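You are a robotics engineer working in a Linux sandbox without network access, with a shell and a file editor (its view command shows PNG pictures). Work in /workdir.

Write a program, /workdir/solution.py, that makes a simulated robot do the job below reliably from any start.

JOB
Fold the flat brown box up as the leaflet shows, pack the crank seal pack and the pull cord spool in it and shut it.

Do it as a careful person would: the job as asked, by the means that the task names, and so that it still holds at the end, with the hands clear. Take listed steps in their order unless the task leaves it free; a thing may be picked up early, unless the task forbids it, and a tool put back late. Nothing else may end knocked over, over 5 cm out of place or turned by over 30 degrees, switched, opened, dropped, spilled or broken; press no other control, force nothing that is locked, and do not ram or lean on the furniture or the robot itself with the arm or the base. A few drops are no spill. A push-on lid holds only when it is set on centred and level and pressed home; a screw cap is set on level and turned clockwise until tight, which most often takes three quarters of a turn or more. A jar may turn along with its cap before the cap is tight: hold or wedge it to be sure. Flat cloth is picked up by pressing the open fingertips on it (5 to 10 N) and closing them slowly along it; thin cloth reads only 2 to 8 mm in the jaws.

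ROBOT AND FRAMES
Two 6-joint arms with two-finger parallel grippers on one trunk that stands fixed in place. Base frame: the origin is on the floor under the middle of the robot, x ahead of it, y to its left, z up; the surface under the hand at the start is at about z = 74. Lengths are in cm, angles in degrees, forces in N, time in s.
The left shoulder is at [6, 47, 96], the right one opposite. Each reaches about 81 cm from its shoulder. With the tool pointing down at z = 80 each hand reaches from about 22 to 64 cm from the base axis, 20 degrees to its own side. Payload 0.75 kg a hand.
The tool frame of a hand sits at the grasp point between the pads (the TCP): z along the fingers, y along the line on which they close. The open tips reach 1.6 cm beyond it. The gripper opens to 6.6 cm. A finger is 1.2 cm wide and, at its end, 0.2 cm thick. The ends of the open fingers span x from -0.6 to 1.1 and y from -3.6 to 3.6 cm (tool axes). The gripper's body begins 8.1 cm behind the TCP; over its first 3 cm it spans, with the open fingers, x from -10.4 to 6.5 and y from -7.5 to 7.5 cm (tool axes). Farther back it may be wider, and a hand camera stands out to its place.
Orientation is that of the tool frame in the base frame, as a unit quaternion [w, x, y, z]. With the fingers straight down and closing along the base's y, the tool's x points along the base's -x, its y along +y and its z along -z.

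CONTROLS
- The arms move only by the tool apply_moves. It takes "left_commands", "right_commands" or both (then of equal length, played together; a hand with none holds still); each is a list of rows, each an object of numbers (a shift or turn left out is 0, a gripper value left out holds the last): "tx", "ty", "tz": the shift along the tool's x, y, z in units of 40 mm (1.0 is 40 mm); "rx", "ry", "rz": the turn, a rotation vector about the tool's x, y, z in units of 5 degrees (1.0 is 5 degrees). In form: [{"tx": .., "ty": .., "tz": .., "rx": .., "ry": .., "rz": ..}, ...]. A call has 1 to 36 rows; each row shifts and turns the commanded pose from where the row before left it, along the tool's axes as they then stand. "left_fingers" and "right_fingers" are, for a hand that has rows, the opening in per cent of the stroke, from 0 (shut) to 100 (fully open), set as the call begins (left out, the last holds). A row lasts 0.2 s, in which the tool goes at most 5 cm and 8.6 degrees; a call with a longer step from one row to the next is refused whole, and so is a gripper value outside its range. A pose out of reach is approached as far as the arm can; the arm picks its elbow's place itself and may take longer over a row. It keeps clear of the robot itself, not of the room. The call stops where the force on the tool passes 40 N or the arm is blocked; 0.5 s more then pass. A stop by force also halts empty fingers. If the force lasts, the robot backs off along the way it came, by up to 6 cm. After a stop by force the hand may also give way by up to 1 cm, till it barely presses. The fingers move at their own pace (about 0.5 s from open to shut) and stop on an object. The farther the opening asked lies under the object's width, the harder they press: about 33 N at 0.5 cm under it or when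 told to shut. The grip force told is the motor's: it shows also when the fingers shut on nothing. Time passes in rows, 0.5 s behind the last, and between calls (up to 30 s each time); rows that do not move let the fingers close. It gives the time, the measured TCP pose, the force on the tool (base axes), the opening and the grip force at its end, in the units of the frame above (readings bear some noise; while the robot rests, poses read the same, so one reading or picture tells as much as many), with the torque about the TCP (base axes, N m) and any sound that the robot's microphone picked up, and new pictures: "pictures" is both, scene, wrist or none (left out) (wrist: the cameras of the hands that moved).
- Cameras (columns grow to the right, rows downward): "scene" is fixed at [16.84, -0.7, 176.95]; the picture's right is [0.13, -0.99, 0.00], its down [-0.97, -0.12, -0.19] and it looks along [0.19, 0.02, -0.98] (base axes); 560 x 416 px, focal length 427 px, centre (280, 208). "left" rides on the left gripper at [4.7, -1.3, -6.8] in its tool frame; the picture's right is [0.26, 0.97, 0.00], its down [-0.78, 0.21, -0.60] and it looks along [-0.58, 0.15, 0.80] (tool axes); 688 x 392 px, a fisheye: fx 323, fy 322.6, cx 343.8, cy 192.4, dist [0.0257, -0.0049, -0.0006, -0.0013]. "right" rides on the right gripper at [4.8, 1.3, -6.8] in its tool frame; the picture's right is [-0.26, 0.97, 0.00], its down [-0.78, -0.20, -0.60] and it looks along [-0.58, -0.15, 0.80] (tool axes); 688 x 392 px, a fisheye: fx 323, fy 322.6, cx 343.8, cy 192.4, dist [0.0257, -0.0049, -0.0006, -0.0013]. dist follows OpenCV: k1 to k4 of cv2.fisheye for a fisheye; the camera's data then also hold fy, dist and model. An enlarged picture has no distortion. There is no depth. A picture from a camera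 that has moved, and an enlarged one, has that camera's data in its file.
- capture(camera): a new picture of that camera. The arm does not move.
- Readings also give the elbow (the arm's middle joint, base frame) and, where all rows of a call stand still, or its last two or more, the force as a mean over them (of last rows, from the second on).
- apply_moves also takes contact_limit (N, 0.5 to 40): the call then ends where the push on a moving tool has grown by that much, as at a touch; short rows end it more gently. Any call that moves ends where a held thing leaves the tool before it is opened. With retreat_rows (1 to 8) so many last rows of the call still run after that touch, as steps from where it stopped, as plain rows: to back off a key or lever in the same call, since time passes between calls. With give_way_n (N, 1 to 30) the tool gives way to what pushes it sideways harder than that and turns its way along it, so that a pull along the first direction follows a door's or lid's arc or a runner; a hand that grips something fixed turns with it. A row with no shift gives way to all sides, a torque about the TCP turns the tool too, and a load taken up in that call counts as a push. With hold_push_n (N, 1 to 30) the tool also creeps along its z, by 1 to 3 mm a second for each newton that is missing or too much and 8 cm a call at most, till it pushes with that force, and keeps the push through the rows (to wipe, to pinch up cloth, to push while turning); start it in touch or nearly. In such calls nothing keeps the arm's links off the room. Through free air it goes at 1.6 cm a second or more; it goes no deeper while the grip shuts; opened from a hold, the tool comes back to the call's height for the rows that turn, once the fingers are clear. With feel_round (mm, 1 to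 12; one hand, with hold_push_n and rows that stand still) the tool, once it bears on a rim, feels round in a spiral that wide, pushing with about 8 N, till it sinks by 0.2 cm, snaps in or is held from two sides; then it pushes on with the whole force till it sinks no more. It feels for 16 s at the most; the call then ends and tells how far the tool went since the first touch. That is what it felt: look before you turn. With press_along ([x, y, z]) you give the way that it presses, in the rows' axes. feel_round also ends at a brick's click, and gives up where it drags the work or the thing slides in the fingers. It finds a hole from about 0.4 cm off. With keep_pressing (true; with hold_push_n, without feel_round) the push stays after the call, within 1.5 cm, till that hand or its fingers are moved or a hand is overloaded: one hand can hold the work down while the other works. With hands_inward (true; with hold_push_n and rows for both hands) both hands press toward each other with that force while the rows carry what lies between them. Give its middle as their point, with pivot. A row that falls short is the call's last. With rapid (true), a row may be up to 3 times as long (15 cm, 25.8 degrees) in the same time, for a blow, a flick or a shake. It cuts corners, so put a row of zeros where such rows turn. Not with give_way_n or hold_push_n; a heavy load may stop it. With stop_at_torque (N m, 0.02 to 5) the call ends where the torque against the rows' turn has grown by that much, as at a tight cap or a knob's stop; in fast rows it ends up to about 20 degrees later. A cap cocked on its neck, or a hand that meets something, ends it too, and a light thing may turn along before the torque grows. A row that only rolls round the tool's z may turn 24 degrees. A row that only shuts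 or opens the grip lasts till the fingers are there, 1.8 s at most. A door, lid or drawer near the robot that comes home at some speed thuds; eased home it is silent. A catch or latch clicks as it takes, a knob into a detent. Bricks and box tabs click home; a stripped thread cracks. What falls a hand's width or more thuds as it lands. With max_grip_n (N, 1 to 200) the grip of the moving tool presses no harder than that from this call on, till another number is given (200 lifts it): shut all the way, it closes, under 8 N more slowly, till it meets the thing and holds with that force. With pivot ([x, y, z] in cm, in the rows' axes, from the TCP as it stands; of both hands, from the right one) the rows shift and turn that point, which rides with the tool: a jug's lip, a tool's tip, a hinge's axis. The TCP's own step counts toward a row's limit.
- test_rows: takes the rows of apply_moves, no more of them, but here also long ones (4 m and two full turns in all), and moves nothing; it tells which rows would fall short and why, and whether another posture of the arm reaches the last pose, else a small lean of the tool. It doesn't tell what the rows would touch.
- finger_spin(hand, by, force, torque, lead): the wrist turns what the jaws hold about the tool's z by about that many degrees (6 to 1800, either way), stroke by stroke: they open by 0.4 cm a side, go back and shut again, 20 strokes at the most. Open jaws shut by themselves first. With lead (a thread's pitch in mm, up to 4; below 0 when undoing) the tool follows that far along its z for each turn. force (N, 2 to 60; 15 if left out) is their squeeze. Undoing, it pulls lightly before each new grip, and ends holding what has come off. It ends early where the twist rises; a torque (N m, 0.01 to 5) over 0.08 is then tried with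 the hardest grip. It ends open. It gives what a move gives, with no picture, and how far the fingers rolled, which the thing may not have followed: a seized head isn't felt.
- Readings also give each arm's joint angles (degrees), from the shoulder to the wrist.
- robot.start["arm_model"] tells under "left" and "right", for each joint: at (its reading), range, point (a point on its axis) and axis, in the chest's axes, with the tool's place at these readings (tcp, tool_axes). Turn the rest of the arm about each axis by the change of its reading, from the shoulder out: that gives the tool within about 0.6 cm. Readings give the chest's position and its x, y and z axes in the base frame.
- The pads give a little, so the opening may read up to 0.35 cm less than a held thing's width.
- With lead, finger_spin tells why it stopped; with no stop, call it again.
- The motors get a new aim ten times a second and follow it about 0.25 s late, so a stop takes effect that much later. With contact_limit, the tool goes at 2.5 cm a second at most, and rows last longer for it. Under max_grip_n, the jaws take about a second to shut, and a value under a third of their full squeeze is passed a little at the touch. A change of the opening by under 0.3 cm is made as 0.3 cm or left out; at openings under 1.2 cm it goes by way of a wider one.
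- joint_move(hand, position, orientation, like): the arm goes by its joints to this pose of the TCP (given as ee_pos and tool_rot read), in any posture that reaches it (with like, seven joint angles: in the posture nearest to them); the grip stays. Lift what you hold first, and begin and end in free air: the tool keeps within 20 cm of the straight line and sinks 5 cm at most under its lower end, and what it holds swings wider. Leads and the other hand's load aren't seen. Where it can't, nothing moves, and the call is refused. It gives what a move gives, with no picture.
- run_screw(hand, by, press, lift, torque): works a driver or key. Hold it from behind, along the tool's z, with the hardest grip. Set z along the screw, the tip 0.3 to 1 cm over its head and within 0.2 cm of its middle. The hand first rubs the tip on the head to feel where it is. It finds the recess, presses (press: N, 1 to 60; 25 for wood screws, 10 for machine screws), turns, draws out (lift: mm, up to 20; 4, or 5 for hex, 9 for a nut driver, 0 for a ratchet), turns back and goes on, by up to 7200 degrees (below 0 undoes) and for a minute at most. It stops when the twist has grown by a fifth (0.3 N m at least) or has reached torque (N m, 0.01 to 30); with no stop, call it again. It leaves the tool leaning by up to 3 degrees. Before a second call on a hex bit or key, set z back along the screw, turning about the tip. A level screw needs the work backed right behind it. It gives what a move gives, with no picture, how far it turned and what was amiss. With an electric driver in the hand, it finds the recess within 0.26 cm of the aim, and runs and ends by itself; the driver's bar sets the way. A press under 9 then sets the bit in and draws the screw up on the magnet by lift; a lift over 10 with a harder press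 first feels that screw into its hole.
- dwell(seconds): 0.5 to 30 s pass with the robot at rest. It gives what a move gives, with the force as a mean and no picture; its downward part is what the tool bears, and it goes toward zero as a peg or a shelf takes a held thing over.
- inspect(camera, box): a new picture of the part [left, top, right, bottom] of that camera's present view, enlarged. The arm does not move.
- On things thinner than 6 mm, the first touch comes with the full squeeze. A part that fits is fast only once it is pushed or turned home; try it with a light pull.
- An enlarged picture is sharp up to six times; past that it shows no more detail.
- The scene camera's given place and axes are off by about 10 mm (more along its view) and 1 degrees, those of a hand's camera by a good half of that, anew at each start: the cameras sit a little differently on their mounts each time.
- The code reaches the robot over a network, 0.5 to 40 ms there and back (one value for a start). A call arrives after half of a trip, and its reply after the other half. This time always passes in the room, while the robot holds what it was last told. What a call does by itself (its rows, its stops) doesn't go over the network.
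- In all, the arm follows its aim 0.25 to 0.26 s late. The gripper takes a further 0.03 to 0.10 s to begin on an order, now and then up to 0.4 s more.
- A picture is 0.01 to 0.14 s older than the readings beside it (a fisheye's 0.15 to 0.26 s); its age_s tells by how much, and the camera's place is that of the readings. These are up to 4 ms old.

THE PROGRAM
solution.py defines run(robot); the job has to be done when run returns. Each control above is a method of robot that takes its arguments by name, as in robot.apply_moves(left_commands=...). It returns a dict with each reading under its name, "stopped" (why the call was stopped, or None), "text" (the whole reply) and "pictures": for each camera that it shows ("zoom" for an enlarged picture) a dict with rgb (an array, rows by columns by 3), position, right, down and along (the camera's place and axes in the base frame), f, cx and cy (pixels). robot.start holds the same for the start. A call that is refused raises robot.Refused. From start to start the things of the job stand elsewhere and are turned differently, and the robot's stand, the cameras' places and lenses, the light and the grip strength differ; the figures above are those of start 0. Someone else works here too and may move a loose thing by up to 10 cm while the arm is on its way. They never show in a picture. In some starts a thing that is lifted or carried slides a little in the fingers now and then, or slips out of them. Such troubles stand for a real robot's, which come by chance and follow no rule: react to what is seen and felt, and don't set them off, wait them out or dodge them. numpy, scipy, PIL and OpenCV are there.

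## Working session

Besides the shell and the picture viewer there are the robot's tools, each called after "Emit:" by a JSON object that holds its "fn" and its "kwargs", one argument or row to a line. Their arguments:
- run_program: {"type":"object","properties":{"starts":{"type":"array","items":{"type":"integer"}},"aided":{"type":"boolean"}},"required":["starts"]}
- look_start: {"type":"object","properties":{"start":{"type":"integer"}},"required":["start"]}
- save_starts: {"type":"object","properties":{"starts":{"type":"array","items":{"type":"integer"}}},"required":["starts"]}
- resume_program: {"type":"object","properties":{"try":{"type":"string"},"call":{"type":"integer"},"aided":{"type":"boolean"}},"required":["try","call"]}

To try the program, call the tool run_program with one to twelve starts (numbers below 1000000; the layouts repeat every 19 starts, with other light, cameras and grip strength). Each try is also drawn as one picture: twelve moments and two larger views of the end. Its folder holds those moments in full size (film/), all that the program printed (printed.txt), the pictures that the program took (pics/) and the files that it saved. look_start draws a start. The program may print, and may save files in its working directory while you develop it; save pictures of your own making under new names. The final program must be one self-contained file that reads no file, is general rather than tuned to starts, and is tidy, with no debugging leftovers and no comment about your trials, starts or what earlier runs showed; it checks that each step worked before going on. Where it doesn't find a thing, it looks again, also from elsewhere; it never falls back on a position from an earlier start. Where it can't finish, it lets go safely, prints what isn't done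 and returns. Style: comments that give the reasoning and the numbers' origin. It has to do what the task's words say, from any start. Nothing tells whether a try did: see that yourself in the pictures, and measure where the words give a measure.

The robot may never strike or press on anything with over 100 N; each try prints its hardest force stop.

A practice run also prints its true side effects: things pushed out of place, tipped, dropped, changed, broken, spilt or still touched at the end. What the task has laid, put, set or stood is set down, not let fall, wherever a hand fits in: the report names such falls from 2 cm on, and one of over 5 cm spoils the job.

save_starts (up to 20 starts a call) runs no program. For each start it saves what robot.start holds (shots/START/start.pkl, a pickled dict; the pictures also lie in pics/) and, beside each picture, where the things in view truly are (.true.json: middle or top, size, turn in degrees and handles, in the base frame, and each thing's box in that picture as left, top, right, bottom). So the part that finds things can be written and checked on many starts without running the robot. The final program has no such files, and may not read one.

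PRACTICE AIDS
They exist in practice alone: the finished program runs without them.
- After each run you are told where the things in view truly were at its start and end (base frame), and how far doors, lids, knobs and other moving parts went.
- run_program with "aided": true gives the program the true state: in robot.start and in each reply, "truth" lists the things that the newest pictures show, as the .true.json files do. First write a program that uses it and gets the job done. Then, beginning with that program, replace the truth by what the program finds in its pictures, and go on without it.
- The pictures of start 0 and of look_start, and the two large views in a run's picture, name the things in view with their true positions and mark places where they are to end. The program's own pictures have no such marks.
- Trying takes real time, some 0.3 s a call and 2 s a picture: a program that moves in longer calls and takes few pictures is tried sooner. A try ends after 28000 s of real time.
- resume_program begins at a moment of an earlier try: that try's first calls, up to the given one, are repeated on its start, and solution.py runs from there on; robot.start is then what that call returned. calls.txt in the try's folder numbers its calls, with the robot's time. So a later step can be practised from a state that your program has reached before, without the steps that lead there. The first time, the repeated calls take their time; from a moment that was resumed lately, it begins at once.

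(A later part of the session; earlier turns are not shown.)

```bash
cd /workdir && cat src/head.txt src/a_math.py src/b_arm.py src/c_cam.py src/d_card.py
```

```text
"""Fold the flat box as its leaflet shows, pack the seal pack and the spool, and shut the lid."""
import contextlib
import copy
import functools
import itertools
import time  #dev

import cv2
import numpy as np
from scipy.ndimage import map_coordinates
from scipy.spatial.distance import cdist
from scipy.spatial.transform import Rotation


class Trouble(Exception):
    """A step cannot be done; the message says which."""


# ---------------------------------------------------------------- geometry

HANDS = ("left", "right")
OTHER = {"left": "right", "right": "left"}
SIDE = {"left": 1, "right": -1}
TABLE = 74.0
UP = np.array([0.0, 0.0, 1.0])


def vec(*a):
    return np.array(a if len(a) > 1 else a[0], float)


def norm(v):
    return float(np.linalg.norm(v))


def unit(v):
    return vec(v) / norm(v)


def sind(a):
    return np.sin(np.radians(a))


def cosd(a):
    return np.cos(np.radians(a))


def atan2d(y, x):
    return np.degrees(np.arctan2(y, x))


def rot(v):
    """Matrix of a rotation vector given in degrees."""
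    return Rotation.from_rotvec(np.radians(v)).as_matrix()


def rotvec(R):
    return np.degrees(Rotation.from_matrix(R).as_rotvec())


def rot_x(a):
    c, s = cosd(a), sind(a)
    return np.array([[1, 0, 0], [0, c, -s], [0, s, c]])


def rot_y(a):
    c, s = cosd(a), sind(a)
    return np.array([[c, 0, s], [0, 1, 0], [-s, 0, c]])


def rot_z(a):
    c, s = cosd(a), sind(a)
    return np.array([[c, -s, 0], [s, c, 0], [0, 0, 1]])


def axes(z, y):
    """Tool orientation with the fingers along z, closing as nearly along y as that allows."""
    z = unit(z)
    y = unit(vec(y) - z * (vec(y) @ z))
    return np.c_[np.cross(y, z), y, z]


def attitude(lean_u, lean_v, roll):
    """Fingers down, turned by `roll` about the upright, then leant so that they point toward +u and +v.

    At roll 0 the jaws close along v and the hand's camera is on the -u side.
    """
    return rot((lean_v, -lean_u, 0)) @ rot_z(roll) @ np.diag([-1.0, 1.0, -1.0])


def nudge(pose, x):
    """A pose (place, axes) shifted by x[:3] and turned about its own origin by x[3:]."""
    return pose[0] + x[:3], rot(x[3:6]) @ pose[1]


def compose(a, b):
    return a[0] + a[1] @ b[0], a[1] @ b[1]


def invert(a):
    return -a[1].T @ a[0], a[1].T


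def jacobian(f, x, step=1e-3):
    r = f(x)
    return r, np.array([(f(x + step * e) - r) / step for e in np.eye(len(x))]).T


def climb(score, x, steps, halvings=3):
    """Pattern search for the greatest score, with steps that are halved so many times."""
    x, best = vec(x), score(vec(x))
    for size in 0.5 ** np.arange(halvings + 1):
        for _ in range(12):
            tries = [x + sign * size * e for e in np.diag(steps) if e.any() for sign in (1, -1)]
            scores = [score(t) for t in tries]
            if max(scores) <= best:
                break
            x, best = tries[int(np.argmax(scores))], max(scores)
    return x


def grid(*values):
    """Every combination of the values, one a row."""
    return np.stack(np.meshgrid(*values, indexing="ij"), -1).reshape(-1, len(values)).astype(float)


def turned(places, points):
    """Points (M, 3) turned by the yaw of each of N places (x, y, yaw): (N, M, 3)."""
    c, s = cosd(places[:, 2:]), sind(places[:, 2:])
    x, y, z = points.T
    return np.stack([c * x - s * y, s * x + c * y, z + 0 * c], -1)


def placed(places, points):
    """Points (M, 3) of a thing that lies at each of N places on the table, in the base frame."""
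    return turned(places, points) + np.c_[places[:, :2], np.full(len(places), TABLE)][:, None]


def on_table(place):
    """The pose of a thing that lies at a place (x, y, yaw)."""
    return vec(place[0], place[1], TABLE), rot_z(place[2])


def outline_planes(outline):
    """Outward normals and offsets of the sides of an outline's convex hull."""
    hull = cv2.convexHull(np.float32(outline))[:, 0].astype(float)
    along = np.roll(hull, -1, 0) - hull
    normals = np.c_[along[:, 1], -along[:, 0]] / np.linalg.norm(along, axis=1)[:, None]
    return normals, (normals * hull).sum(1)


def outside_by(planes, points):
    """How far points lie outside a convex outline (below zero: inside)."""
    return (points[..., :2] @ planes[0].T - planes[1]).max(-1)
from a_math import *  #dev


# ---------------------------------------------------------------- the arms

# Links as robot.start["arm_model"] gives them with all joints at zero (cm).
UPPER_ARM, FOREARM, HAND = vec(5.955, 0, 30), 30.0, 19.97
UPPER, KINK = norm(UPPER_ARM), atan2d(UPPER_ARM[0], UPPER_ARM[2])
JOINT_LOW, JOINT_HIGH = vec(-175, -104, 2, -175, -105, -175), vec(175, 70, 178, 175, 126, 175)
# A joint stops short of its aim by its friction, and sags by a bias that differs from day to
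# day (degrees, at 7 N m on the shoulder; both grow with that load, see Arm.expected_lag).
JOINT_FRICTION, JOINT_BIAS = vec(0.13, 1.06, 0.37, 0.13, 0.24, 0.2), vec(0.06, 0.3, 0, -0.27, 0.08, 0.2)
# N m per degree, from pressing on the table.
JOINT_STIFFNESS = vec(2.5, 4.8, 3.3, 1.5, 3.0, 1.0)
# Middle of the shut fingers' end, in the tool frame.
TIP = vec(0.41, 0, 1.6)
OPEN = 6.6
# Expected size of an arm's errors: six joint offsets (degrees; the task gives 2 to 6 for the
# tool), the camera's shift (cm) and turn on its mount, and the shoulder's sag per N m.
ERROR_SPREAD = vec(1.5, 1.5, 1.5, 4, 3, 4, 0.5, 0.5, 0.6, 0.4, 0.4, 0.4, 0.1)


def spare(q):
    """How far joint angles stay from the limits, the straight wrist and the stretched elbow.

    In cm of the tool's way; 4 degrees at the wrist count as 1 cm.
    """
    degrees = np.minimum(np.minimum(q - JOINT_LOW, JOINT_HIGH - q).min(-1) - 3, q[..., 4] - 8)
    return np.minimum(degrees / 4, (UPPER + FOREARM) * (cosd(5.5) - cosd((q[..., 2] - KINK) / 2)))


class Arm:
    """One arm: kinematics, the errors of its readings, and the lag of its soft joints.

    "Motor" angles are those that the robot reads and aims at; "true" ones differ from
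    them by offsets that are measured with the hand's camera (see Job.calibrate).
    """

    def __init__(self, name, start):
        self.name = name
        self.side = SIDE[name]
        self.shoulder = vec(start["chest position"]) + vec(start["arm_model"][name]["point"][1])
        # The left arm counts its three roll joints the other way round.
        self.signs = vec(-1, 1, 1, -1, 1, -1) if name == "left" else np.ones(6)
        self.errors = np.zeros(len(ERROR_SPREAD))
        self.bias, self.bias_count = JOINT_BIAS.copy(), np.ones(6)
        self.read(start)
        self.resync()
        # Out of the other hand's way and of the fixed camera's view.
        self.rest = self.ik((vec(30, 36 * self.side, 108), attitude(0, 0, 0)))

    def chain(self, q):
        """Elbow, wrist centre and tool axes at joint angles q."""
        waist = rot_z(q[0])
        fore = waist @ rot_y(q[1] + q[2])
        elbow = self.shoulder + waist @ rot_y(q[1]) @ UPPER_ARM
        return elbow, elbow + fore[:, 2] * FOREARM, fore @ rot_z(q[3]) @ rot_y(q[4]) @ rot_z(q[5])

    def fk(self, q):
        _, wrist, R = self.chain(q)
        return wrist + R[:, 2] * HAND, R

    def ik(self, pose, near=None):
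        """Joint angles (elbow up, wrist bent forward) for a TCP pose, or for a stack of poses.

        A pose that is too far gives a straight elbow.
        """
        p, R = pose
        w = p - R[..., 2] * HAND - self.shoulder
        c = np.clip(((w * w).sum(-1) - UPPER ** 2 - FOREARM ** 2) / (2 * UPPER * FOREARM), -1, 1)
        bend, waist = np.degrees(np.arccos(c)), atan2d(w[..., 1], w[..., 0])
        shoulder = (atan2d(np.hypot(w[..., 0], w[..., 1]), w[..., 2]) - KINK
                    - atan2d(FOREARM * sind(bend), UPPER + FOREARM * c))
        # The tool's axes, seen from the forearm.
        pitch, turn = (shoulder + bend + KINK)[..., None], waist[..., None]
        out = R[..., 0, :] * cosd(turn) + R[..., 1, :] * sind(turn)
        x = out * cosd(pitch) - R[..., 2, :] * sind(pitch)
        y = R[..., 1, :] * cosd(turn) - R[..., 0, :] * sind(turn)
        z = out * sind(pitch) + R[..., 2, :] * cosd(pitch)
        q = np.stack([waist, shoulder, bend + KINK, atan2d(y[..., 2], x[..., 2]),
                      np.degrees(np.arccos(np.clip(z[..., 2], -1, 1))), atan2d(z[..., 1], -z[..., 0])], -1)
        if near is not None:
            q[..., 3::2] += 360 * np.round((near - q)[..., 3::2] / 360)
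        return q

    def load(self, q):
        """Rough gravity torque on the shoulder, N m (three lumped links of under 1 kg)."""
        elbow, wrist, R = self.chain(q)
        out = vec(cosd(q[0]), sind(q[0]), 0)
        moment = 0.95 * elbow + 1.35 * wrist + 7.2 * R[:, 2] - 2.3 * self.shoulder
        return max(0.098 * moment @ out, 2.5)

    def offsets(self, q, errors=None):
        e = self.errors if errors is None else errors
        return e[:6] + vec(0, e[12] * (self.load(q) - 8), 0, 0, 0, 0)

    def true_pose(self, q=None, errors=None):
        q = self.q if q is None else q
        return self.fk(q + self.offsets(q, errors))

    def mount(self, errors=None):
        """The camera's pose in the tool frame."""
        e = self.errors if errors is None else errors
        s = self.side
        nominal = axes((-0.5767, 0.1529 * s, 0.8025), (-0.7758, 0.2053 * s, -0.5966))
        return nudge((vec(4.75, -1.26 * s, -6.76), nominal), e[6:12])

    def camera_pose(self, q=None, errors=None):
        return compose(self.true_pose(q, errors), self.mount(errors))

    def motor_angles(self, pose, near=None):
        """Motor angles that put the TCP truly at the pose; None where the joints can't."""
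        q = self.ik(pose, near)
        q = q - self.offsets(q)
        return q if spare(q) >= 0 else None

    def read(self, reply):
        n = self.name
        w, x, y, z = reply[n + "_tool_rot"]
        self.read_pose = vec(reply[n + "_ee_pos"]), Rotation.from_quat([x, y, z, w]).as_matrix()
        self.q = vec(reply[n + "_joint angles"])[[0, 1, 3, 4, 5, 6]] * self.signs
        # The pose is read more finely than the angles (0.1 mm against 0.1 degree).
        fine = self.ik(self.read_pose, self.q)
        if np.abs(fine - self.q).max() < 1:
            self.q = (self.q + fine) / 2
        self.force = vec(reply[n + "_contact_force"])
        self.opening = reply[n + "_opening"]

    def resync(self):
        """The robot's commanded pose has become the measured one (start, or after a stop)."""
        self.command, self.goal, self.aim = self.read_pose, self.q.copy(), self.q.copy()
        self.heading, self.push, self.pushed = np.zeros(6), np.zeros(3), self.q.copy()

    def expected_lag(self, q):
        """Where the joints come to rest against their aim, in free air."""
        extra = vec(0, self.load(q) - 7, 0, 0, 0, 0)
        return self.bias + 0.155 * extra - self.heading * (JOINT_FRICTION + 0.08 * extra)

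    def learn_lag(self, moved):
        """After a move through free air, update the bias of the joints that moved clearly."""
        clear = (np.abs(moved) > 1.5) & (np.abs(self.heading) == 1)
        self.bias_count = np.minimum(self.bias_count + clear, 6)
        self.bias += clear * (self.q - self.aim - self.expected_lag(self.q)) / self.bias_count

    def yielding(self, q, force):
        """How far beyond q the joints have to be aimed for the fingertips to push with this force."""
        def tips(x):
            p, R = self.fk(x)
            return p + R @ TIP
        return force @ jacobian(tips, q)[1] * np.degrees(0.01) / JOINT_STIFFNESS

    def rows(self, path):
        """apply_moves rows for a list of (motor angles, push), aimed ahead by the joints' lag."""
        out = []
        p, R = self.command
        for q, push in path:
            pushed = q + self.yielding(q, push) if push.any() else q
            self.heading = np.clip(self.heading + (pushed - self.pushed) / 0.1, -1, 1)
            self.goal, self.push, self.pushed, self.aim = q, push, pushed, pushed - self.expected_lag(q)
            p1, R1 = self.fk(self.aim)
            shift, turn = R.T @ (p1 - p), rotvec(R.T @ R1)
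            # A row may go 5 cm and 8.6 degrees; the rest is made up in the next one.
            k = min(1, 4.9 / max(norm(shift), 1e-9), 8.4 / max(norm(turn), 1e-9))
            shift, turn = k * shift, k * turn
            values = np.r_[shift / 4, turn / 5]
            out.append({key: float(v) for key, v in zip(("tx", "ty", "tz", "rx", "ry", "rz"), values)})
            p, R = p + R @ shift, R @ rot(turn)
        self.command = p, R
        return out

    def straight(self, q, pose, speed, turn=7.0):
        """Motor angles, one a row, from q to a true pose; the fingertips go in a straight line."""
        p0, R0 = self.true_pose(q)
        t0, t1 = p0 + R0 @ TIP, pose[0] + pose[1] @ TIP
        d = rotvec(R0.T @ pose[1])
        n = max(1, int(np.ceil(max(norm(t1 - t0) / speed, norm(d) / turn) - 1e-3)))
        path = []
        for i in range(1, n + 1):
            R = R0 @ rot(d * i / n)
            q = self.motor_angles((t0 + (t1 - t0) * i / n - R @ TIP, R), q)
            if q is None:
                raise Trouble(f"the {self.name} hand cannot reach {np.round(pose[0], 1)}")
            path.append(q)
        return path

    def sweep(self, q0, q1, speed=4.0, turn=7.5):
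        """Motor angles, one a row, that go evenly in every joint from q0 to q1."""
        poses = [self.fk(q0 + (q1 - q0) * t) for t in np.linspace(0, 1, 7)]
        pace = max(max(norm(a[0] - b[0]) / speed, norm(rotvec(a[1].T @ b[1])) / turn)
                   for a, b in zip(poses, poses[1:]))
        n = max(1, int(np.ceil(6 * pace)))
        return [(q0 + (q1 - q0) * i / n, np.zeros(3)) for i in range(1, n + 1)]
from b_arm import *  #dev


# ---------------------------------------------------------------- pictures

# The blue table top under neutral light. Every picture is balanced so that the table has this
# colour, which takes out the cameras' own brightness and colour cast.
TABLE_COLOUR = vec(76, 92, 107)


class Picture:
    """A picture with its lens model, sorted by colour."""

    def __init__(self, data):
        self.pose = vec(data["position"]), axes(data["along"], data["down"])
        self.f = vec(data["f"], data.get("fy", data["f"]))
        self.c = vec(data["cx"], data["cy"]) - 0.5
        self.fisheye = data["dist"] if data.get("model") == "fisheye" else None
        self.measure(cv2.GaussianBlur(np.asarray(data["rgb"], np.float32), (0, 0), 0.7))
        lit = self.light > 120
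        bluest = np.percentile(self.warmth[lit], 12) if lit.any() else 0
        if bluest < -0.03:
            table = np.median(self.rgb[lit & (self.warmth < bluest + 0.04)], 0)
            self.measure(self.rgb * np.float32(TABLE_COLOUR / table))
        redness = (self.rgb[..., 0] - self.rgb[..., 1]) / (self.light + 30)
        self.orange = redness > 0.2
        self.deep_blue = self.warmth < -0.21
        self.card = (self.warmth > 0.09) & (self.light > 110) & ~self.orange
        self.table = (self.warmth < -0.05) & (self.light > 90) & ~self.deep_blue
        self.white = (self.light > 400) & (np.abs(self.warmth - 0.02) < 0.06)

    def measure(self, rgb):
        self.rgb, self.light, self.red_blue = rgb, rgb.sum(2), rgb[..., 0] - rgb[..., 2]
        # About +0.16 on brown card, -0.1 on the table, near 0 on grey, white and black.
        self.warmth = self.red_blue / (self.light + 30)

    def project(self, points, pose=None):
        p, R = pose or self.pose
        d = (points - p) @ R
        if self.fisheye is None:
            return self.c + self.f * d[..., :2] / np.maximum(d[..., 2:], 1e-3)
        r = np.maximum(np.hypot(d[..., 0], d[..., 1]), 1e-9)
        t = np.minimum(np.arctan2(r, d[..., 2]), 1.6)
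        return self.c + self.f * d[..., :2] * (t * self.stretch(t) / r)[..., None]

    def stretch(self, t):
        k, t2 = self.fisheye, t * t
        return 1 + t2 * (k[0] + t2 * (k[1] + t2 * (k[2] + t2 * k[3])))

    def on_plane(self, pixels, z, pose=None):
        """Where the rays through these pixels meet the level plane at height z."""
        p, R = pose or self.pose
        m = (np.asarray(pixels, float) - self.c) / self.f
        if self.fisheye is not None:
            r = np.maximum(np.linalg.norm(m, axis=-1, keepdims=True), 1e-9)
            t = r
            for _ in range(6):
                t = r / self.stretch(t)
            m = m * np.tan(np.minimum(t, 1.5)) / r
        d = np.concatenate([m, np.ones_like(m[..., :1])], -1) @ R.T
        return p + d * ((z - p[2]) / np.minimum(d[..., 2:], -1e-3))

    @staticmethod
    def sample(image, pixels, outside=np.nan):
        return map_coordinates(image, [pixels[..., 1], pixels[..., 0]], order=1, cval=outside)

    def across(self, points, along, outward, pose):
        """Pixels of edge points, and the edges' unit normals in the picture."""
        x = self.project(points, pose)
        t = self.project(points + 0.05 * along, pose) - x
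        n = np.c_[t[:, 1], -t[:, 0]] / (np.linalg.norm(t, axis=1)[:, None] + 1e-9)
        side = ((self.project(points + 0.05 * outward, pose) - x) * n).sum(1)
        return x, n * np.where(side < 0, -1, 1)[:, None]

    def find_steps(self, x, n, reach, score, value):
        """Search along the normals for the best-scoring step; place it by the fall of `value`.

        score(inside, before, after, outside) gets sample positions 2.5 and 1 px to either side.
        Returns which points have a step, and its pixels.
        """
        s = np.arange(-reach - 2.5, reach + 2.51, 0.5)
        line = x[:, None] + s[None, :, None] * n[:, None]
        g = np.nan_to_num(score(line))
        s = s[5:-5]
        best = (g * np.exp(-0.5 * (s / reach) ** 2)).argmax(1)
        v = np.nan_to_num(self.sample(value, line))
        window = np.abs(np.arange(len(s))[None] - best[:, None]) <= 4
        fall = (np.maximum(v[:, 4:-6] - v[:, 6:-4], 0) * window) ** 2
        shift = (fall * s).sum(1) / (fall.sum(1) + 1e-9)
        return g[np.arange(len(x)), best] > 0, x + shift[:, None] * n

    def card_edges(self, x, n, reach):
        """Steps from card (inside) to table (outside)."""
        def score(line):
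            w = self.sample(self.warmth, line)
            fall = w[:, 3:-7] - w[:, 7:-3]
            return fall * (fall > 0.06) * (w[:, :-10] > 0.08) * (w[:, 10:] < -0.04)
        return self.find_steps(x, n, reach, score, self.red_blue)

    def dark_edges(self, x, n, reach):
        """Steps from a black finger (inside) to anything lighter."""
        def score(line):
            v = np.log(self.sample(self.light, line) + 20)
            rise = v[:, 8:-2] - v[:, 2:-8]
            return rise * (rise > 0.3)
        return self.find_steps(x, n, reach, score, -self.light)


def robust_step(residuals, J, scale):
    """Normal equations of pixel residuals, with those far beyond `scale` played down.

    Neighbouring edge points err alike, so three of them count as one.
    """
    w = 1 / (scale ** 2 + residuals ** 2) / 3
    return J.T @ (J * w[:, None]), J.T @ (w * residuals)


def finger_edges(opening):
    """Points on the three straight edges by which the hand's camera sees each fingertip.

    Measured on the fingers: the end runs from x = -0.08 to 0.9 at z = 1.6; going back, the
    pad's far edge leaves it with slopes 0.353 (x) and 0.096 (y), the back's near edge with
    0.208 and 0.41.
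    """
    edges = [((-0.08, 0, 1.6), (-0.353, 0.096, -1), (-1, 0, 0), np.linspace(0.3, 5, 12)),
             ((-0.08, 0, 1.6), (1, 0, 0), (0, 0, 1), np.linspace(0.2, 0.8, 5)),
             ((0.896, 0.256, 1.6), (0.208, 0.41, -1), (1, 1, 0), np.linspace(0.3, 3.2, 10))]
    rows = np.array([[(vec(a) + vec(0, opening / 2, 0) + t * vec(d)) * (1, s, 1),
                      unit(d) * (1, s, 1), vec(out) * (1, s, 1)]
                     for s in (1, -1) for a, d, out, ts in edges for t in ts])
    return rows[:, 0], rows[:, 1], rows[:, 2]


def fit_mount(picture, arm):
    """The camera's error on its mount, from the open fingers in its picture.

    Returns the six errors and their information matrix, or None if the fingers don't stand out.
    """
    points, along, outward = finger_edges(arm.opening)
    nominal = arm.mount(np.zeros(len(ERROR_SPREAD)))
    prior = np.diag(1 / ERROR_SPREAD[6:12] ** 2)
    seeds = [arm.errors[6:12]] + [np.r_[s * e, 0, 0, 0] for e in np.diag([0.6, 0.6, 1.0]) for s in (1, -1)]
    for x in seeds:
        for reach in (30, 30, 15, 8, 4, 3):
            pixels, n = picture.across(points, along, outward, nudge(nominal, x))
            good, seen = picture.dark_edges(pixels, n, reach)
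            for _ in range(3):
                r, J = jacobian(lambda e: ((picture.project(points, nudge(nominal, e)) - seen) * n).sum(1)[good], x)
                H, g = robust_step(r, J, max(0.4, reach / 5))
                x = x - np.linalg.solve(H + prior, g + prior @ x)
        if (np.abs(r) < 1).sum() >= 0.8 * len(points):
            return x, H
    return None
from c_cam import *  #dev


# ---------------------------------------------------------------- the box

# The box frame has its origin on the table under the middle of the bottom panel, with v along
# the blank toward the lid and u across it. Outlines (cm) are measured on the flat blank.
CARD = 0.3
HALF_U, HALF_V, WALL = 8.65, 7.65, 5.8
LID_HALF, LID_LENGTH = 8.2, 14.31


def both_halves(half):
    return half + [(-u, v) for u, v in reversed(half)]


def make_panels():
    """name: (parent, point on its crease, crease axis for folding up, outline)."""
    to_front, to_back = (-1, 0, 0), (1, 0, 0)
    panels = {
        "bottom": (None, (0, 0), to_back, both_halves([(8.65, -7.65), (8.65, 7.65)])),
        "front": ("bottom", (0, -7.65), to_front, both_halves([(8.8, -13.47), (8.8, -7.65)])),
        "top": ("front", (0, -13.47), to_front, both_halves([(8.33, -14.15), (8.36, -13.47)])),
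        "inner": ("top", (0, -14.15), to_front, both_halves(
            [(3.0, -19.77), (3.25, -20.07), (6.3, -20.07), (6.52, -19.77), (8.05, -19.77), (8.33, -14.15)])),
        "back": ("bottom", (0, 7.65), to_back, both_halves([(8.63, 7.65), (8.63, 13.44)])),
        "lid": ("back", (0, 13.44), to_back, both_halves([(8.2, 13.44), (8.2, 27.75)])),
        "flap": ("lid", (0, 27.75), to_back, both_halves([(7.7, 27.75), (6.5, 32.67)])),
    }
    side = [(8.65, -7.36), (14.42, -7.36), (14.42, 7.36), (8.65, 7.36)]
    ear = [(8.97, 7.32), (14.22, 7.32), (14.22, 11.31), (13.2, 13.31), (8.97, 13.31)]
    wing = [(8.2, 14.15), (9.15, 14.35), (10.0, 14.9), (11.1, 16.03), (12.12, 17.6), (13.12, 19.57),
            (13.12, 25.1), (8.2, 27.07)]
    for s, mark in ((1, "+"), (-1, "-")):
        def flip(outline, t=1):
            return [(s * u, t * v) for u, v in outline][::s * t]
        panels["side" + mark] = ("bottom", (s * 8.65, 0), (0, -s, 0), flip(side))
        panels["front ear" + mark] = ("side" + mark, (0, -7.32), to_front, flip(ear, -1))
        panels["back ear" + mark] = ("side" + mark, (0, 7.32), to_back, flip(ear))
        panels["wing" + mark] = ("lid", (s * 8.2, 0), (0, -s, 0), flip(wing))
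    return panels


PANELS = make_panels()
CREASES = list(PANELS)[1:]
SLOTS = [[(s * 4.765 + a * 1.835, -6.98 + b * 0.24) for a, b in ((-1, -1), (-1, 1), (1, 1), (1, -1))]
         for s in (1, -1)]


def fold(angles):
    """Pose of each panel in the box frame; a panel's flat (u, v, height over mid-card) is its own frame."""
    poses = {"bottom": (vec(0, 0, CARD / 2), np.eye(3))}
    for name in CREASES:
        parent, (u, v), axis, _ = PANELS[name]
        R = rot_x(axis[0] * angles[name]) if axis[0] else rot_y(axis[1] * angles[name])
        poses[name] = compose(poses[parent], (vec(u, v, 0) - R @ vec(u, v, 0), R))
    return poses


def on_panel(angles, name, u, v, height=0.0):
    p, R = fold(angles)[name]
    return p + R @ vec(u, v, height)


def edge_samples():
    """Points along every panel's outline and the slots: panel number, place, direction."""
    rows = []
    for i, (name, panel) in enumerate(PANELS.items()):
        for outline in [panel[3]] + (SLOTS if name == "bottom" else []):
            for a, b in zip(vec(outline), np.roll(vec(outline), -1, 0)):
                length = norm(b - a)
                if length > 0.9:
                    for t in np.linspace(0.25, length - 0.25, max(2, int(length / 0.6))):
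                        rows.append(np.r_[i, a + (b - a) * t / length, 0, (b - a) / length, 0])
    rows = np.array(rows)
    return rows[:, 0].astype(int), rows[:, 1:4], rows[:, 4:7]


EDGE_PANEL, EDGE_POINT, EDGE_ALONG = edge_samples()


def stacked(angles):
    poses = list(fold(angles).values())
    return np.array([p for p, _ in poses]), np.array([R for _, R in poses])


def inside(outline, points):
    a = vec(outline)
    b = np.roll(a, -1, 0)
    x, y = points[:, :1], points[:, 1:2]
    crosses = (a[:, 1] > y) != (b[:, 1] > y)
    at = a[:, 0] + (y - a[:, 1]) * (b[:, 0] - a[:, 0]) / (b[:, 1] - a[:, 1] + 1e-12)
    return (crosses & (x < at)).sum(1) % 2 == 1


def card_hits(angles, eye, points):
    """For rays from the eye through the points: how far along (1 = at the point) each panel is met."""
    hits = np.full((len(points), len(PANELS)), np.inf)
    for i, ((name, (p, R)), panel) in enumerate(zip(fold(angles).items(), PANELS.values())):
        o, d = (eye - p) @ R, (points - eye) @ R
        t = -o[2] / np.where(np.abs(d[:, 2]) < 1e-9, 1e-9, d[:, 2])
        at = o[:2] + t[:, None] * d[:, :2]
        met = (t > 0) & inside(panel[3], at)
        if name == "bottom":
            met &= ~(inside(SLOTS[0], at) | inside(SLOTS[1], at))
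        hits[met, i] = t[met]
    return hits


def silhouette(picture, pose, angles):
    """The box's outline as a camera should see it (pose: the camera in the box frame).

    Returns its points (panel number, place on it), their pixels and their normals.
    """
    shifts, turns = stacked(angles)
    R = turns[EDGE_PANEL]
    along = np.einsum("nij,nj->ni", R, EDGE_ALONG)
    face = R[:, :, 2]
    outward = np.cross(along, face)
    middle = shifts[EDGE_PANEL] + np.einsum("nij,nj->ni", R, EDGE_POINT)
    # Of the card's two faces, the one whose edge lies farther out makes the outline.
    beyond = np.cross(along, middle - pose[0])
    beyond *= np.sign((beyond * outward).sum(1))[:, None] / np.linalg.norm(beyond, axis=1)[:, None]
    height = np.sign((beyond * face).sum(1)) * CARD / 2
    points = middle + height[:, None] * face
    x, n = picture.across(points, along, beyond, pose)
    rows, columns = picture.light.shape
    shows = (np.isinf(card_hits(angles, pose[0], points + 0.2 * beyond)).all(1)
             & ((points - pose[0]) @ pose[1][:, 2] > 1)
             & (x > 3).all(1) & (x < (columns - 4, rows - 4)).all(1))
    local = EDGE_POINT + height[:, None] * (0, 0, 1)
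    return EDGE_PANEL[shows], local[shows], x[shows], n[shows]


def match_silhouette(picture, pose, angles, reach):
    """Those points of the outline that show against the table, with the pixels where they do."""
    panel, local, x, n = silhouette(picture, pose, angles)
    good, seen = picture.card_edges(x, n, reach)
    return panel[good], local[good], seen[good], n[good]


def subdivided(outline, step):
    a = vec(outline)
    return np.vstack([np.linspace(p, q, int(norm(q - p) / step) + 1, endpoint=False)
                      for p, q in zip(a, np.roll(a, -1, 0))])


def flat_points(points):
    return np.c_[points, np.zeros(len(points))]


# Outlines in short pieces, since a fisheye bends them; and points all over each panel.
RIMS = [flat_points(subdivided(panel[3], 3)) for panel in PANELS.values()]
RIM_ENDS = np.cumsum([len(rim) for rim in RIMS])[:-1]
SPOTS = grid(np.arange(-12.5, 13, 2.5), np.arange(-18.5, 33, 2.5))
COVERS = [np.vstack([rim, flat_points(SPOTS[inside(panel[3], SPOTS)])]) for rim, panel in zip(RIMS, PANELS.values())]
PANEL_PLANES = {name: outline_planes(panel[3]) for name, panel in PANELS.items()}


def folded(point_sets, angles):
    return [p + points @ R.T for points, (p, R) in zip(point_sets, fold(angles).values())]


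def panel_middle(angles, name):
    return on_panel(angles, name, *np.mean(PANELS[name][3], 0))


def card_gaps(points, angles):
    """Distance of points (box frame) from each panel's card."""
    gaps = {}
    for name, (p, R) in fold(angles).items():
        local = (points - p) @ R
        gaps[name] = np.hypot(np.maximum(outside_by(PANEL_PLANES[name], local), 0),
                              np.maximum(np.abs(local[:, 2]) - CARD / 2, 0))
    return gaps
```

```bash
cd /workdir && cat src/e_scene.py src/e_find.py src/e_room.py
```

```text
from d_card import *  #dev


# ---------------------------------------------------------------- what is known

N_ERRORS = len(ERROR_SPREAD)
PART = {"left": slice(0, N_ERRORS), "right": slice(N_ERRORS, 2 * N_ERRORS),
        "scene": slice(2 * N_ERRORS, 2 * N_ERRORS + 6)}
PLACE = slice(2 * N_ERRORS + 6, 2 * N_ERRORS + 9)
ANGLES = slice(PLACE.stop, PLACE.stop + len(CREASES))
INDEX = {crease: ANGLES.start + i for i, crease in enumerate(CREASES)}
# What the error model leaves unexplained in a single picture (cm, degrees): play in the joints.
PICTURE_SPREAD = vec(0.08, 0.08, 0.08, 0.2, 0.2, 0.2)
# Edges are sought within so many pixels, pass by pass; wider while the arms' errors aren't known.
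REACHES, WIDE_REACHES = (8, 5, 3, 2), (24, 16, 10, 6, 4, 2.5)


@functools.lru_cache(8)
def folded_rims(angles):
    return folded(RIMS, dict(zip(CREASES, angles)))


class View:
    """A picture, the camera that took it and, for a hand's camera, the arm's angles then."""

    def __init__(self, camera, data, arm=None):
        self.camera, self.picture, self.arm = camera, Picture(data), arm
        self.q = arm.q.copy() if arm else None
        self.slack = np.zeros(6)

    def world_pose(self, state):
        errors = state[PART[self.camera]]
        return self.arm.camera_pose(self.q, errors) if self.arm else nudge(self.picture.pose, errors)

    def box_pose(self, state):
        return compose(invert(on_table(state[PLACE])), self.world_pose(state))

    def shadow(self, state):
        """The box's silhouette in the picture at half size."""
        mask, pose = np.zeros(self.picture.light[::2, ::2].shape, np.uint8), self.box_pose(state)
        pixels = self.picture.project(np.vstack(folded_rims(tuple(state[ANGLES]))), pose)
        for rim in np.split(np.int32(np.clip(pixels, -5000, 5000) * 4), RIM_ENDS):
            cv2.fillPoly(mask, [rim], 1, shift=3)
        return mask


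class Scene:
    """A Kalman filter over the errors of arms and cameras, the box's place and its creases."""

    def __init__(self, arms):
        self.arms = arms
        self.state = np.zeros(ANGLES.stop)
        self.cov = np.diag(np.r_[ERROR_SPREAD, ERROR_SPREAD, 1, 1, 1.5, 1, 1, 1, 3, 3, 4,
                                 [0.2] * len(CREASES)] ** 2)
        self.adopt(self.state)

    def adopt(self, state):
        self.state = state
        for hand, arm in self.arms.items():
            arm.errors = state[PART[hand]]

    @property
    def place(self):
        return self.state[PLACE]

    @property
    def angles(self):
        return dict(zip(CREASES, self.state[ANGLES]))

    def doubt(self, crease):
        return self.cov[INDEX[crease], INDEX[crease]] ** 0.5

    def expect(self, crease, angle, spread):
        """Forget what was known of a crease: it has been moved to about this angle."""
        i = INDEX[crease]
        self.state[i], self.cov[i], self.cov[:, i] = angle, 0, 0
        self.cov[i, i] = spread ** 2

    def loosen(self, spread, creases):
        """These creases may have moved by about this much."""
        for crease in creases:
            self.cov[INDEX[crease], INDEX[crease]] += spread ** 2

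    def unsettle(self, shift, turn, place=None):
        """The box may have slid and turned by about this much (from `place`, if given)."""
        if place is not None:
            self.state[PLACE] = place
        self.cov[PLACE, PLACE] += np.diag(vec(shift, shift, turn) ** 2)

    def learn_mount(self, view):
        found = fit_mount(view.picture, view.arm)
        if found is None:
            return False
        seen, information = found
        rows = np.eye(len(self.state))[PART[view.camera]][6:12]
        # The finger's measured shape is itself good to about 0.3 mm and 0.2 degrees.
        noise = np.linalg.inv(information + 1e-3 * np.eye(6)) + np.diag(vec(0.03, 0.03, 0.05, 0.2, 0.2, 0.2) ** 2)
        gain = self.cov @ rows.T @ np.linalg.inv(rows @ self.cov @ rows.T + noise)
        self.adopt(self.state + gain @ (seen - rows @ self.state))
        self.cov = self.cov - gain @ rows @ self.cov
        return True

    def evidence(self, view, state, matches, scale):
        """One picture's normal equations on the state, with its own slack eliminated."""
        panel, local, seen, normals = matches
        base = view.box_pose(state)

        def residuals(y):
            shifts, turns = stacked(dict(zip(CREASES, y[6:])))
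            points = shifts[panel] + np.einsum("nij,nj->ni", turns[panel], local)
            return ((view.picture.project(points, nudge(base, y[:6])) - seen) * normals).sum(1)

        r, J = jacobian(residuals, np.r_[view.slack, state[ANGLES]])
        H, g = robust_step(r, J, scale)
        chain = np.zeros((len(H), len(state)))
        chain[6:, ANGLES] = np.eye(len(CREASES))
        for i in np.r_[PART[view.camera], PLACE]:
            p, R = view.box_pose(state + 1e-3 * (np.arange(len(state)) == i))
            chain[:6, i] = np.r_[p - base[0], rotvec(R @ base[1].T)] / 1e-3
        own = np.diag(1 / PICTURE_SPREAD ** 2)
        inverse, pull, link = np.linalg.inv(H[:6, :6] + own), g[:6] + own @ view.slack, H[:6] @ chain
        return (chain.T @ H @ chain - link.T @ inverse @ link, chain.T @ g - link.T @ inverse @ pull,
                lambda step: view.slack - inverse @ (pull + link @ step), r)

    def fit(self, views, reaches, state):
        """Fit the outline to the pictures, seeking its edges within fewer and fewer pixels.

        Returns the state, its covariance, and how many outline points fit within a pixel or so.
        """
        prior = np.linalg.inv(self.cov)
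        for view in views:
            view.slack = np.zeros(6)
        for reach in reaches:
            angles = dict(zip(CREASES, state[ANGLES]))
            matches = [match_silhouette(v.picture, nudge(v.box_pose(state), v.slack), angles, reach) for v in views]
            for _ in range(2):
                parts = [self.evidence(v, state, m, max(0.5, reach / 5)) for v, m in zip(views, matches)]
                H = prior + sum(p[0] for p in parts)
                step = -np.linalg.solve(H, prior @ (state - self.state) + sum(p[1] for p in parts))
                state = state + step
                for view, part in zip(views, parts):
                    view.slack = part[2](step)
        return state, np.linalg.inv(H), sum((np.abs(p[3]) < 1.2).sum() for p in parts)

    def search(self, views, backdrops, wide):
        """A first guess of the state: the one whose silhouette covers most card and least table.

        Unlike the fit of the outline this cannot lock on to a wrong edge. With `wide`, the box
        is sought up to 12 cm and 40 degrees from where it was.
        """
        spread = np.sqrt(np.diag(self.cov))
        cm2 = [(2 * norm(v.box_pose(self.state)[0]) / v.picture.f[0]) ** 2 for v in views]

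        def score(state):
            # A standard deviation away from what is expected costs as much as 1 cm2 of card.
            covered = sum(k * b[v.shadow(state) > 0].sum() for v, b, k in zip(views, backdrops, cm2))
            return covered - (((state - self.state) / spread) ** 2).sum()

        def changed(state, where, value):
            state = state.copy()
            state[where] = value
            return state

        state = self.state
        if wide:
            places = self.place + grid(np.arange(-12, 13, 3), np.arange(-12, 13, 3), np.arange(-40, 41, 10))
            state = max((changed(state, PLACE, place) for place in places), key=score)
        steps = np.zeros(len(state))
        for view in views:
            steps[PART[view.camera]][3:6] = np.where(spread[PART[view.camera]][3:6] > 1.2, 2, 0)
        steps[PLACE] = np.where(spread[PLACE] > 0.3, (1, 1, 2), 0)
        for _ in range(2):
            state = climb(score, state, steps, 2)
            for i in np.r_[ANGLES][spread[ANGLES] > 2]:
                reach = np.arange(-3, 3.01, min(0.5, 3 / spread[i])) * spread[i]
                state = max((changed(state, i, a) for a in np.clip(self.state[i] + reach, -60, 125)), key=score)
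        return state

    @staticmethod
    def misfit(views, backdrops, state):
        """Table seen inside the silhouette and card seen round it, as a share of its area."""
        wrong = area = 0
        for view, backdrop in zip(views, backdrops):
            inner = view.shadow(state)
            near, far = (cv2.dilate(inner, np.ones((k, k), np.uint8)) for k in (5, 25))
            wrong += (backdrop[cv2.erode(inner, np.ones((5, 5), np.uint8)) > 0] < 0).sum() + (backdrop[far > near] > 0).sum()
            area += (backdrop[inner > 0] != 0).sum()
        return wrong / max(area, 200)
from e_scene import *  #dev


# ---------------------------------------------------------------- finding things

# Seen from above, the table is mapped in cells of half a centimetre over this stretch.
CELL = 0.5
MAP_X, MAP_Y = np.arange(0, 90, CELL), np.arange(-70, 80, CELL)
# The leaflet is a board 42 x 32.8 that stands on its long edge and leans back by 36 degrees.
LEAFLET_SIZE, LEAFLET_AXES = vec(42, 32.8), axes((-cosd(36), 0, sind(36)), (sind(36), 0, cosd(36)))
PACK, SPOOL = "crank seal pack", "pull cord spool"
# The pack is a 10 x 5 x 1.8 carton, the spool a disc 5.2 across and 2 high.
CORNERS = {PACK: grid((-5, 0, 5), (-2.5, 2.5), (0, 1.8)),
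           SPOOL: np.array([(2.6 * cosd(a), 2.6 * sind(a), z) for a in range(0, 360, 15) for z in (0, 2)])}


def from_above(shots, value, height=0.0):
    """value(picture) laid out on the table's map, summed over shots (picture, camera pose)."""
    points = grid(MAP_X, MAP_Y, [TABLE + height])
    total = np.zeros(len(points), np.float32)
    for picture, pose in shots:
        rays = points - pose[0]
        # Grazing rays meet the table too far from where they are thought to.
        usable = (rays @ pose[1][:, 2] > 1) & (-rays[:, 2] > 0.3 * np.linalg.norm(rays, axis=1))
        total += usable * picture.sample(np.float32(value(picture)), picture.project(points, pose), 0)
    return total.reshape(len(MAP_X), len(MAP_Y))


def map_points(mask):
    i, j = np.nonzero(mask)
    return np.c_[MAP_X[i], MAP_Y[j]]


def disc(size):
    return cv2.getStructuringElement(cv2.MORPH_ELLIPSE, (size, size))


def find_table(shots):
    """The convex outline of all the blue that was seen, leaving out specks under 2.5 cm."""
    blue = cv2.morphologyEx(np.uint8(from_above(shots, lambda p: p.table) > 0.5), cv2.MORPH_OPEN, disc(5))
    if blue.sum() * CELL ** 2 < 500:
        return None
    return outline_planes(cv2.approxPolyDP(cv2.convexHull(np.float32(map_points(blue))), 0.7, True)[:, 0])


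def find_blank(shots):
    """Where the flat blank's shape fits best (x, y, yaw), or None if it fits nowhere."""
    half = int(38 / CELL)
    seen = np.clip(from_above(shots, lambda p: 1.0 * p.card - p.table, CARD), -1, 1)
    seen = cv2.copyMakeBorder(seen, half, half, half, half, cv2.BORDER_CONSTANT, value=0)
    best = (0.3, None)
    for yaw in range(-180, 180, 3):
        shape = np.zeros((2 * half + 1,) * 2, np.uint8)
        for panel in PANELS.values():
            outline = vec(panel[3]) @ rot_z(yaw)[:2, :2].T / CELL + half
            cv2.fillPoly(shape, [np.int32(np.round(outline[:, ::-1] * 16))], 1, shift=4)
        # Card just inside the outline and table just outside it count alike, so that a plain
        # brown floor or wall scores nothing; a perfect match scores 1.
        outer, inner = cv2.dilate(shape, disc(13)) - shape, shape - 0.8 * cv2.erode(shape, disc(13))
        pattern = np.float32(inner / inner.sum() - outer / outer.sum()) / 2
        _, score, _, (j, i) = cv2.minMaxLoc(cv2.matchTemplate(seen, pattern, cv2.TM_CCORR))
        if score > best[0]:
            best = (score, vec(MAP_X[i], MAP_Y[j], yaw))
    return best[1]


def find_leaflet(shots):
    """The middle of the leaflet's lower edge and its turn, from its white margin; None if unseen."""
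    def rim(grow):
        corners = vec((-1, -1), (1, -1), (1, 1), (-1, 1)) * (LEAFLET_SIZE / 2 + grow) + (0, LEAFLET_SIZE[1] / 2)
        along = np.linspace(corners, np.roll(corners, -1, 0), 14, endpoint=False).reshape(-1, 2)
        return flat_points(along) @ LEAFLET_AXES.T

    def score(places, band):
        total = 0
        for (picture, pose), white in zip(shots, whites):
            def seen(points):
                pixels = picture.project(placed(places, points), pose)
                return picture.sample(white, pixels, 0).mean(1)
            total = total + seen(rim(-band)) - seen(rim(band))
        return total / len(shots)

    whites = [cv2.GaussianBlur(np.float32(p.white - 0.5 * p.table), (0, 0), 1.5) for p, _ in shots]
    places = grid(np.arange(30, 82, 3), np.arange(-45, 66, 3), np.arange(-60, 61, 10))
    place = places[score(places, 2.5).argmax()]
    for band in (2.5, 0.8):
        place = climb(lambda x: score(x[None], band)[0], place, (band, band, 2 * band))
    return place if score(place[None], 0.8)[0] > 0.1 else None


def find_thing(name, shots, table, floor=0.0):
    """Where the pack or the spool lies (x, y, yaw) and what share of it shows; None if unseen."""
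    top = CORNERS[name][:, 2].max()
    own = (lambda p: p.deep_blue) if name == PACK else (lambda p: p.orange)
    seen = from_above(shots, own, floor + top) > 0.5
    seen &= outside_by(table, grid(MAP_X, MAP_Y)).reshape(seen.shape) < 0
    count, labels, stats, _ = cv2.connectedComponentsWithStats(cv2.morphologyEx(np.uint8(seen), cv2.MORPH_CLOSE, disc(5)))
    if count < 2 or stats[1:, cv2.CC_STAT_AREA].max() * CELL ** 2 < 6:
        return None
    blob = map_points(labels == 1 + stats[1:, cv2.CC_STAT_AREA].argmax())
    longest = np.linalg.eigh(np.cov(blob.T))[1][:, 1]
    # The pack's print is white; the cord between the spool's flanges counts neither way.
    colours = [own(p) | p.white if name == PACK else own(p) for p, _ in shots]
    values = [np.float32(c) - (p.table | p.card) for c, (p, _) in zip(colours, shots)]

    def cover(place, images):
        """The images' sum over the thing's outline, and that outline's area."""
        total = area = 0
        for (picture, pose), image in zip(shots, images):
            pixels = picture.project(placed(place[None], CORNERS[name] + (0, 0, floor))[0], pose)
            mask = np.zeros(image.shape, np.uint8)
            cv2.fillConvexPoly(mask, cv2.convexHull(np.int32(np.round(pixels * 16))), 1, shift=4)
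            total += image[mask > 0].sum()
            area += cv2.contourArea(cv2.convexHull(np.float32(pixels)))
        return total, area

    place = climb(lambda x: cover(x, values)[0], (*blob.mean(0), atan2d(longest[1], longest[0])),
                  (0.8, 0.8, 8 * (name == PACK)), 4)
    total, area = cover(place, colours)
    return place, total / max(area, 1)
from e_find import *  #dev


# ---------------------------------------------------------------- keeping clear

def finger_balls(opening, depths):
    """Points (as balls of no size) on both fingers' long edges, so far behind their ends."""
    d = vec(depths)[:, None]
    x = np.hstack([-0.08 - 0.353 * d, 0.9 + 0.208 * d])
    y = opening / 2 + np.hstack([0.096 * d, 0.256 + 0.41 * d])
    return np.array([(x[k, i], s * y[k, j], 1.6 - d[k, 0], 0)
                     for k in range(len(d)) for i in (0, 1) for j in (0, 1) for s in (1, -1)])


@functools.lru_cache(None)
def hand_shape(hand, opening):
    """Balls (x, y, z, radius in the tool frame) that cover the fingers, rail, camera, motor and wrist."""
    balls = [(x, s * (opening / 2 + 1.5), z, 1.3) for s in (1, -1) for x in (-1.3, 0, 1.5) for z in (-5, -7)]
    balls += [(x, y, -9.1, 1.3) for x in (-0.8, 0.8) for y in np.linspace(-6.5, 6.5, 7)]
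    balls += [(5.3, -1.3 * SIDE[hand], -8.3, 1.2), (3.2, -1.3 * SIDE[hand], -9, 1.0)]
    balls += [(-1.2, 0, -12, 3.2), (-5.2, 0, -13, 2.0), (-8.7, 0, -12.3, 3.0), (0, 0, -16.3, 4.2), (0, 0, -20, 3.6)]
    return np.vstack([balls, finger_balls(opening, np.arange(0, 5.7, 0.8))])


def hand_balls(hand, pose, opening):
    balls = hand_shape(hand, round(opening, 1))
    return np.c_[pose[0] + balls[:, :3] @ pose[1].T, balls[:, 3]]


def arm_balls(arm, q, opening):
    """The hand and forearm at motor angles q as balls in the base frame."""
    elbow, wrist, R = arm.chain(q + arm.offsets(q))
    t = np.linspace(0.15, 1, 7)[:, None]
    return np.vstack([hand_balls(arm.name, (wrist + R[:, 2] * HAND, R), opening),
                      np.c_[wrist + t * (elbow - wrist), np.full(7, 3.4)]])


def ball_gaps(balls, others):
    return (cdist(balls[:, :3], others[:, :3]) - others[:, 3]).min(1) - balls[:, 3]


def deck_gaps(points):
    """The robot refuses to bring a hand within x < 17.9 and z < 83.5, where its own deck is."""
    dx, dz = points[..., 0] - 17.9, points[..., 2] - 83.5
    return np.where((dx > 0) | (dz > 0), np.hypot(np.maximum(dx, 0), np.maximum(dz, 0)), np.maximum(dx, dz))


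def thing_gaps(name, place, points):
    p, R = on_table(place)
    local = (points - p) @ R
    if name == PACK:
        aside = np.linalg.norm(np.maximum(np.abs(local[..., :2]) - (5, 2.5), 0), axis=-1)
    else:
        aside = np.maximum(np.linalg.norm(local[..., :2], axis=-1) - 2.6, 0)
    return np.hypot(aside, np.maximum(local[..., 2] - 2, 0))


class Room:
    """The table and what stands on it besides the box."""

    def __init__(self):
        self.table, self.leaflet = None, None
        self.things = {}    # the pack and the spool, while they lie outside the box: name: place

    def board(self):
        return compose(on_table(self.leaflet), (np.zeros(3), LEAFLET_AXES))

    def leaflet_gaps(self, points):
        """Distance from the leaflet and its stand, which takes up 20 cm behind it."""
        if self.leaflet is None:
            return np.full(points.shape[:-1], np.inf)
        p, R = self.board()
        local, (width, height) = (points - p) @ R, LEAFLET_SIZE
        return np.linalg.norm(local - np.clip(local, (-width / 2, 0, -20), (width / 2, height, 0)), axis=-1)

    def fixed_gaps(self, points):
        """Distance from what a hand has to go round; beyond the shoulders, walls may stand."""
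        return np.min([deck_gaps(points), self.leaflet_gaps(points) - 1, 62 - points[..., 1]], 0)

    def backdrop(self, picture, pose):
        """The picture at half size: +1 for card that may be the box's, -1 where it surely isn't.

        Walls, floor and the leaflet's drawings are brown too, so they count for nothing.
        """
        rows, columns = picture.light[::2, ::2].shape
        pixels = grid(2 * np.arange(rows), 2 * np.arange(columns))[:, ::-1]
        ground = picture.on_plane(pixels, TABLE, pose)
        over_table = outside_by(self.table, ground) < -1 if self.table else True
        on_board = np.zeros(len(ground), bool)
        if self.leaflet is not None:
            p, R = self.board()
            eye, end = (pose[0] - p) @ R, (ground - p) @ R
            met = eye + (end - eye) * (eye[2] / np.maximum(eye[2] - end[:, 2:], 1e-3))
            on_board = (end[:, 2] < 0) & (np.abs(met[:, 0]) < LEAFLET_SIZE[0] / 2 + 2) & (met[:, 1] < LEAFLET_SIZE[1] + 2)
        card, table, white = (mask[::2, ::2].ravel() for mask in (picture.card, picture.table, picture.white))
        return (np.float32(card & over_table & ~on_board) - (table | white & on_board)).reshape(rows, columns)
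```

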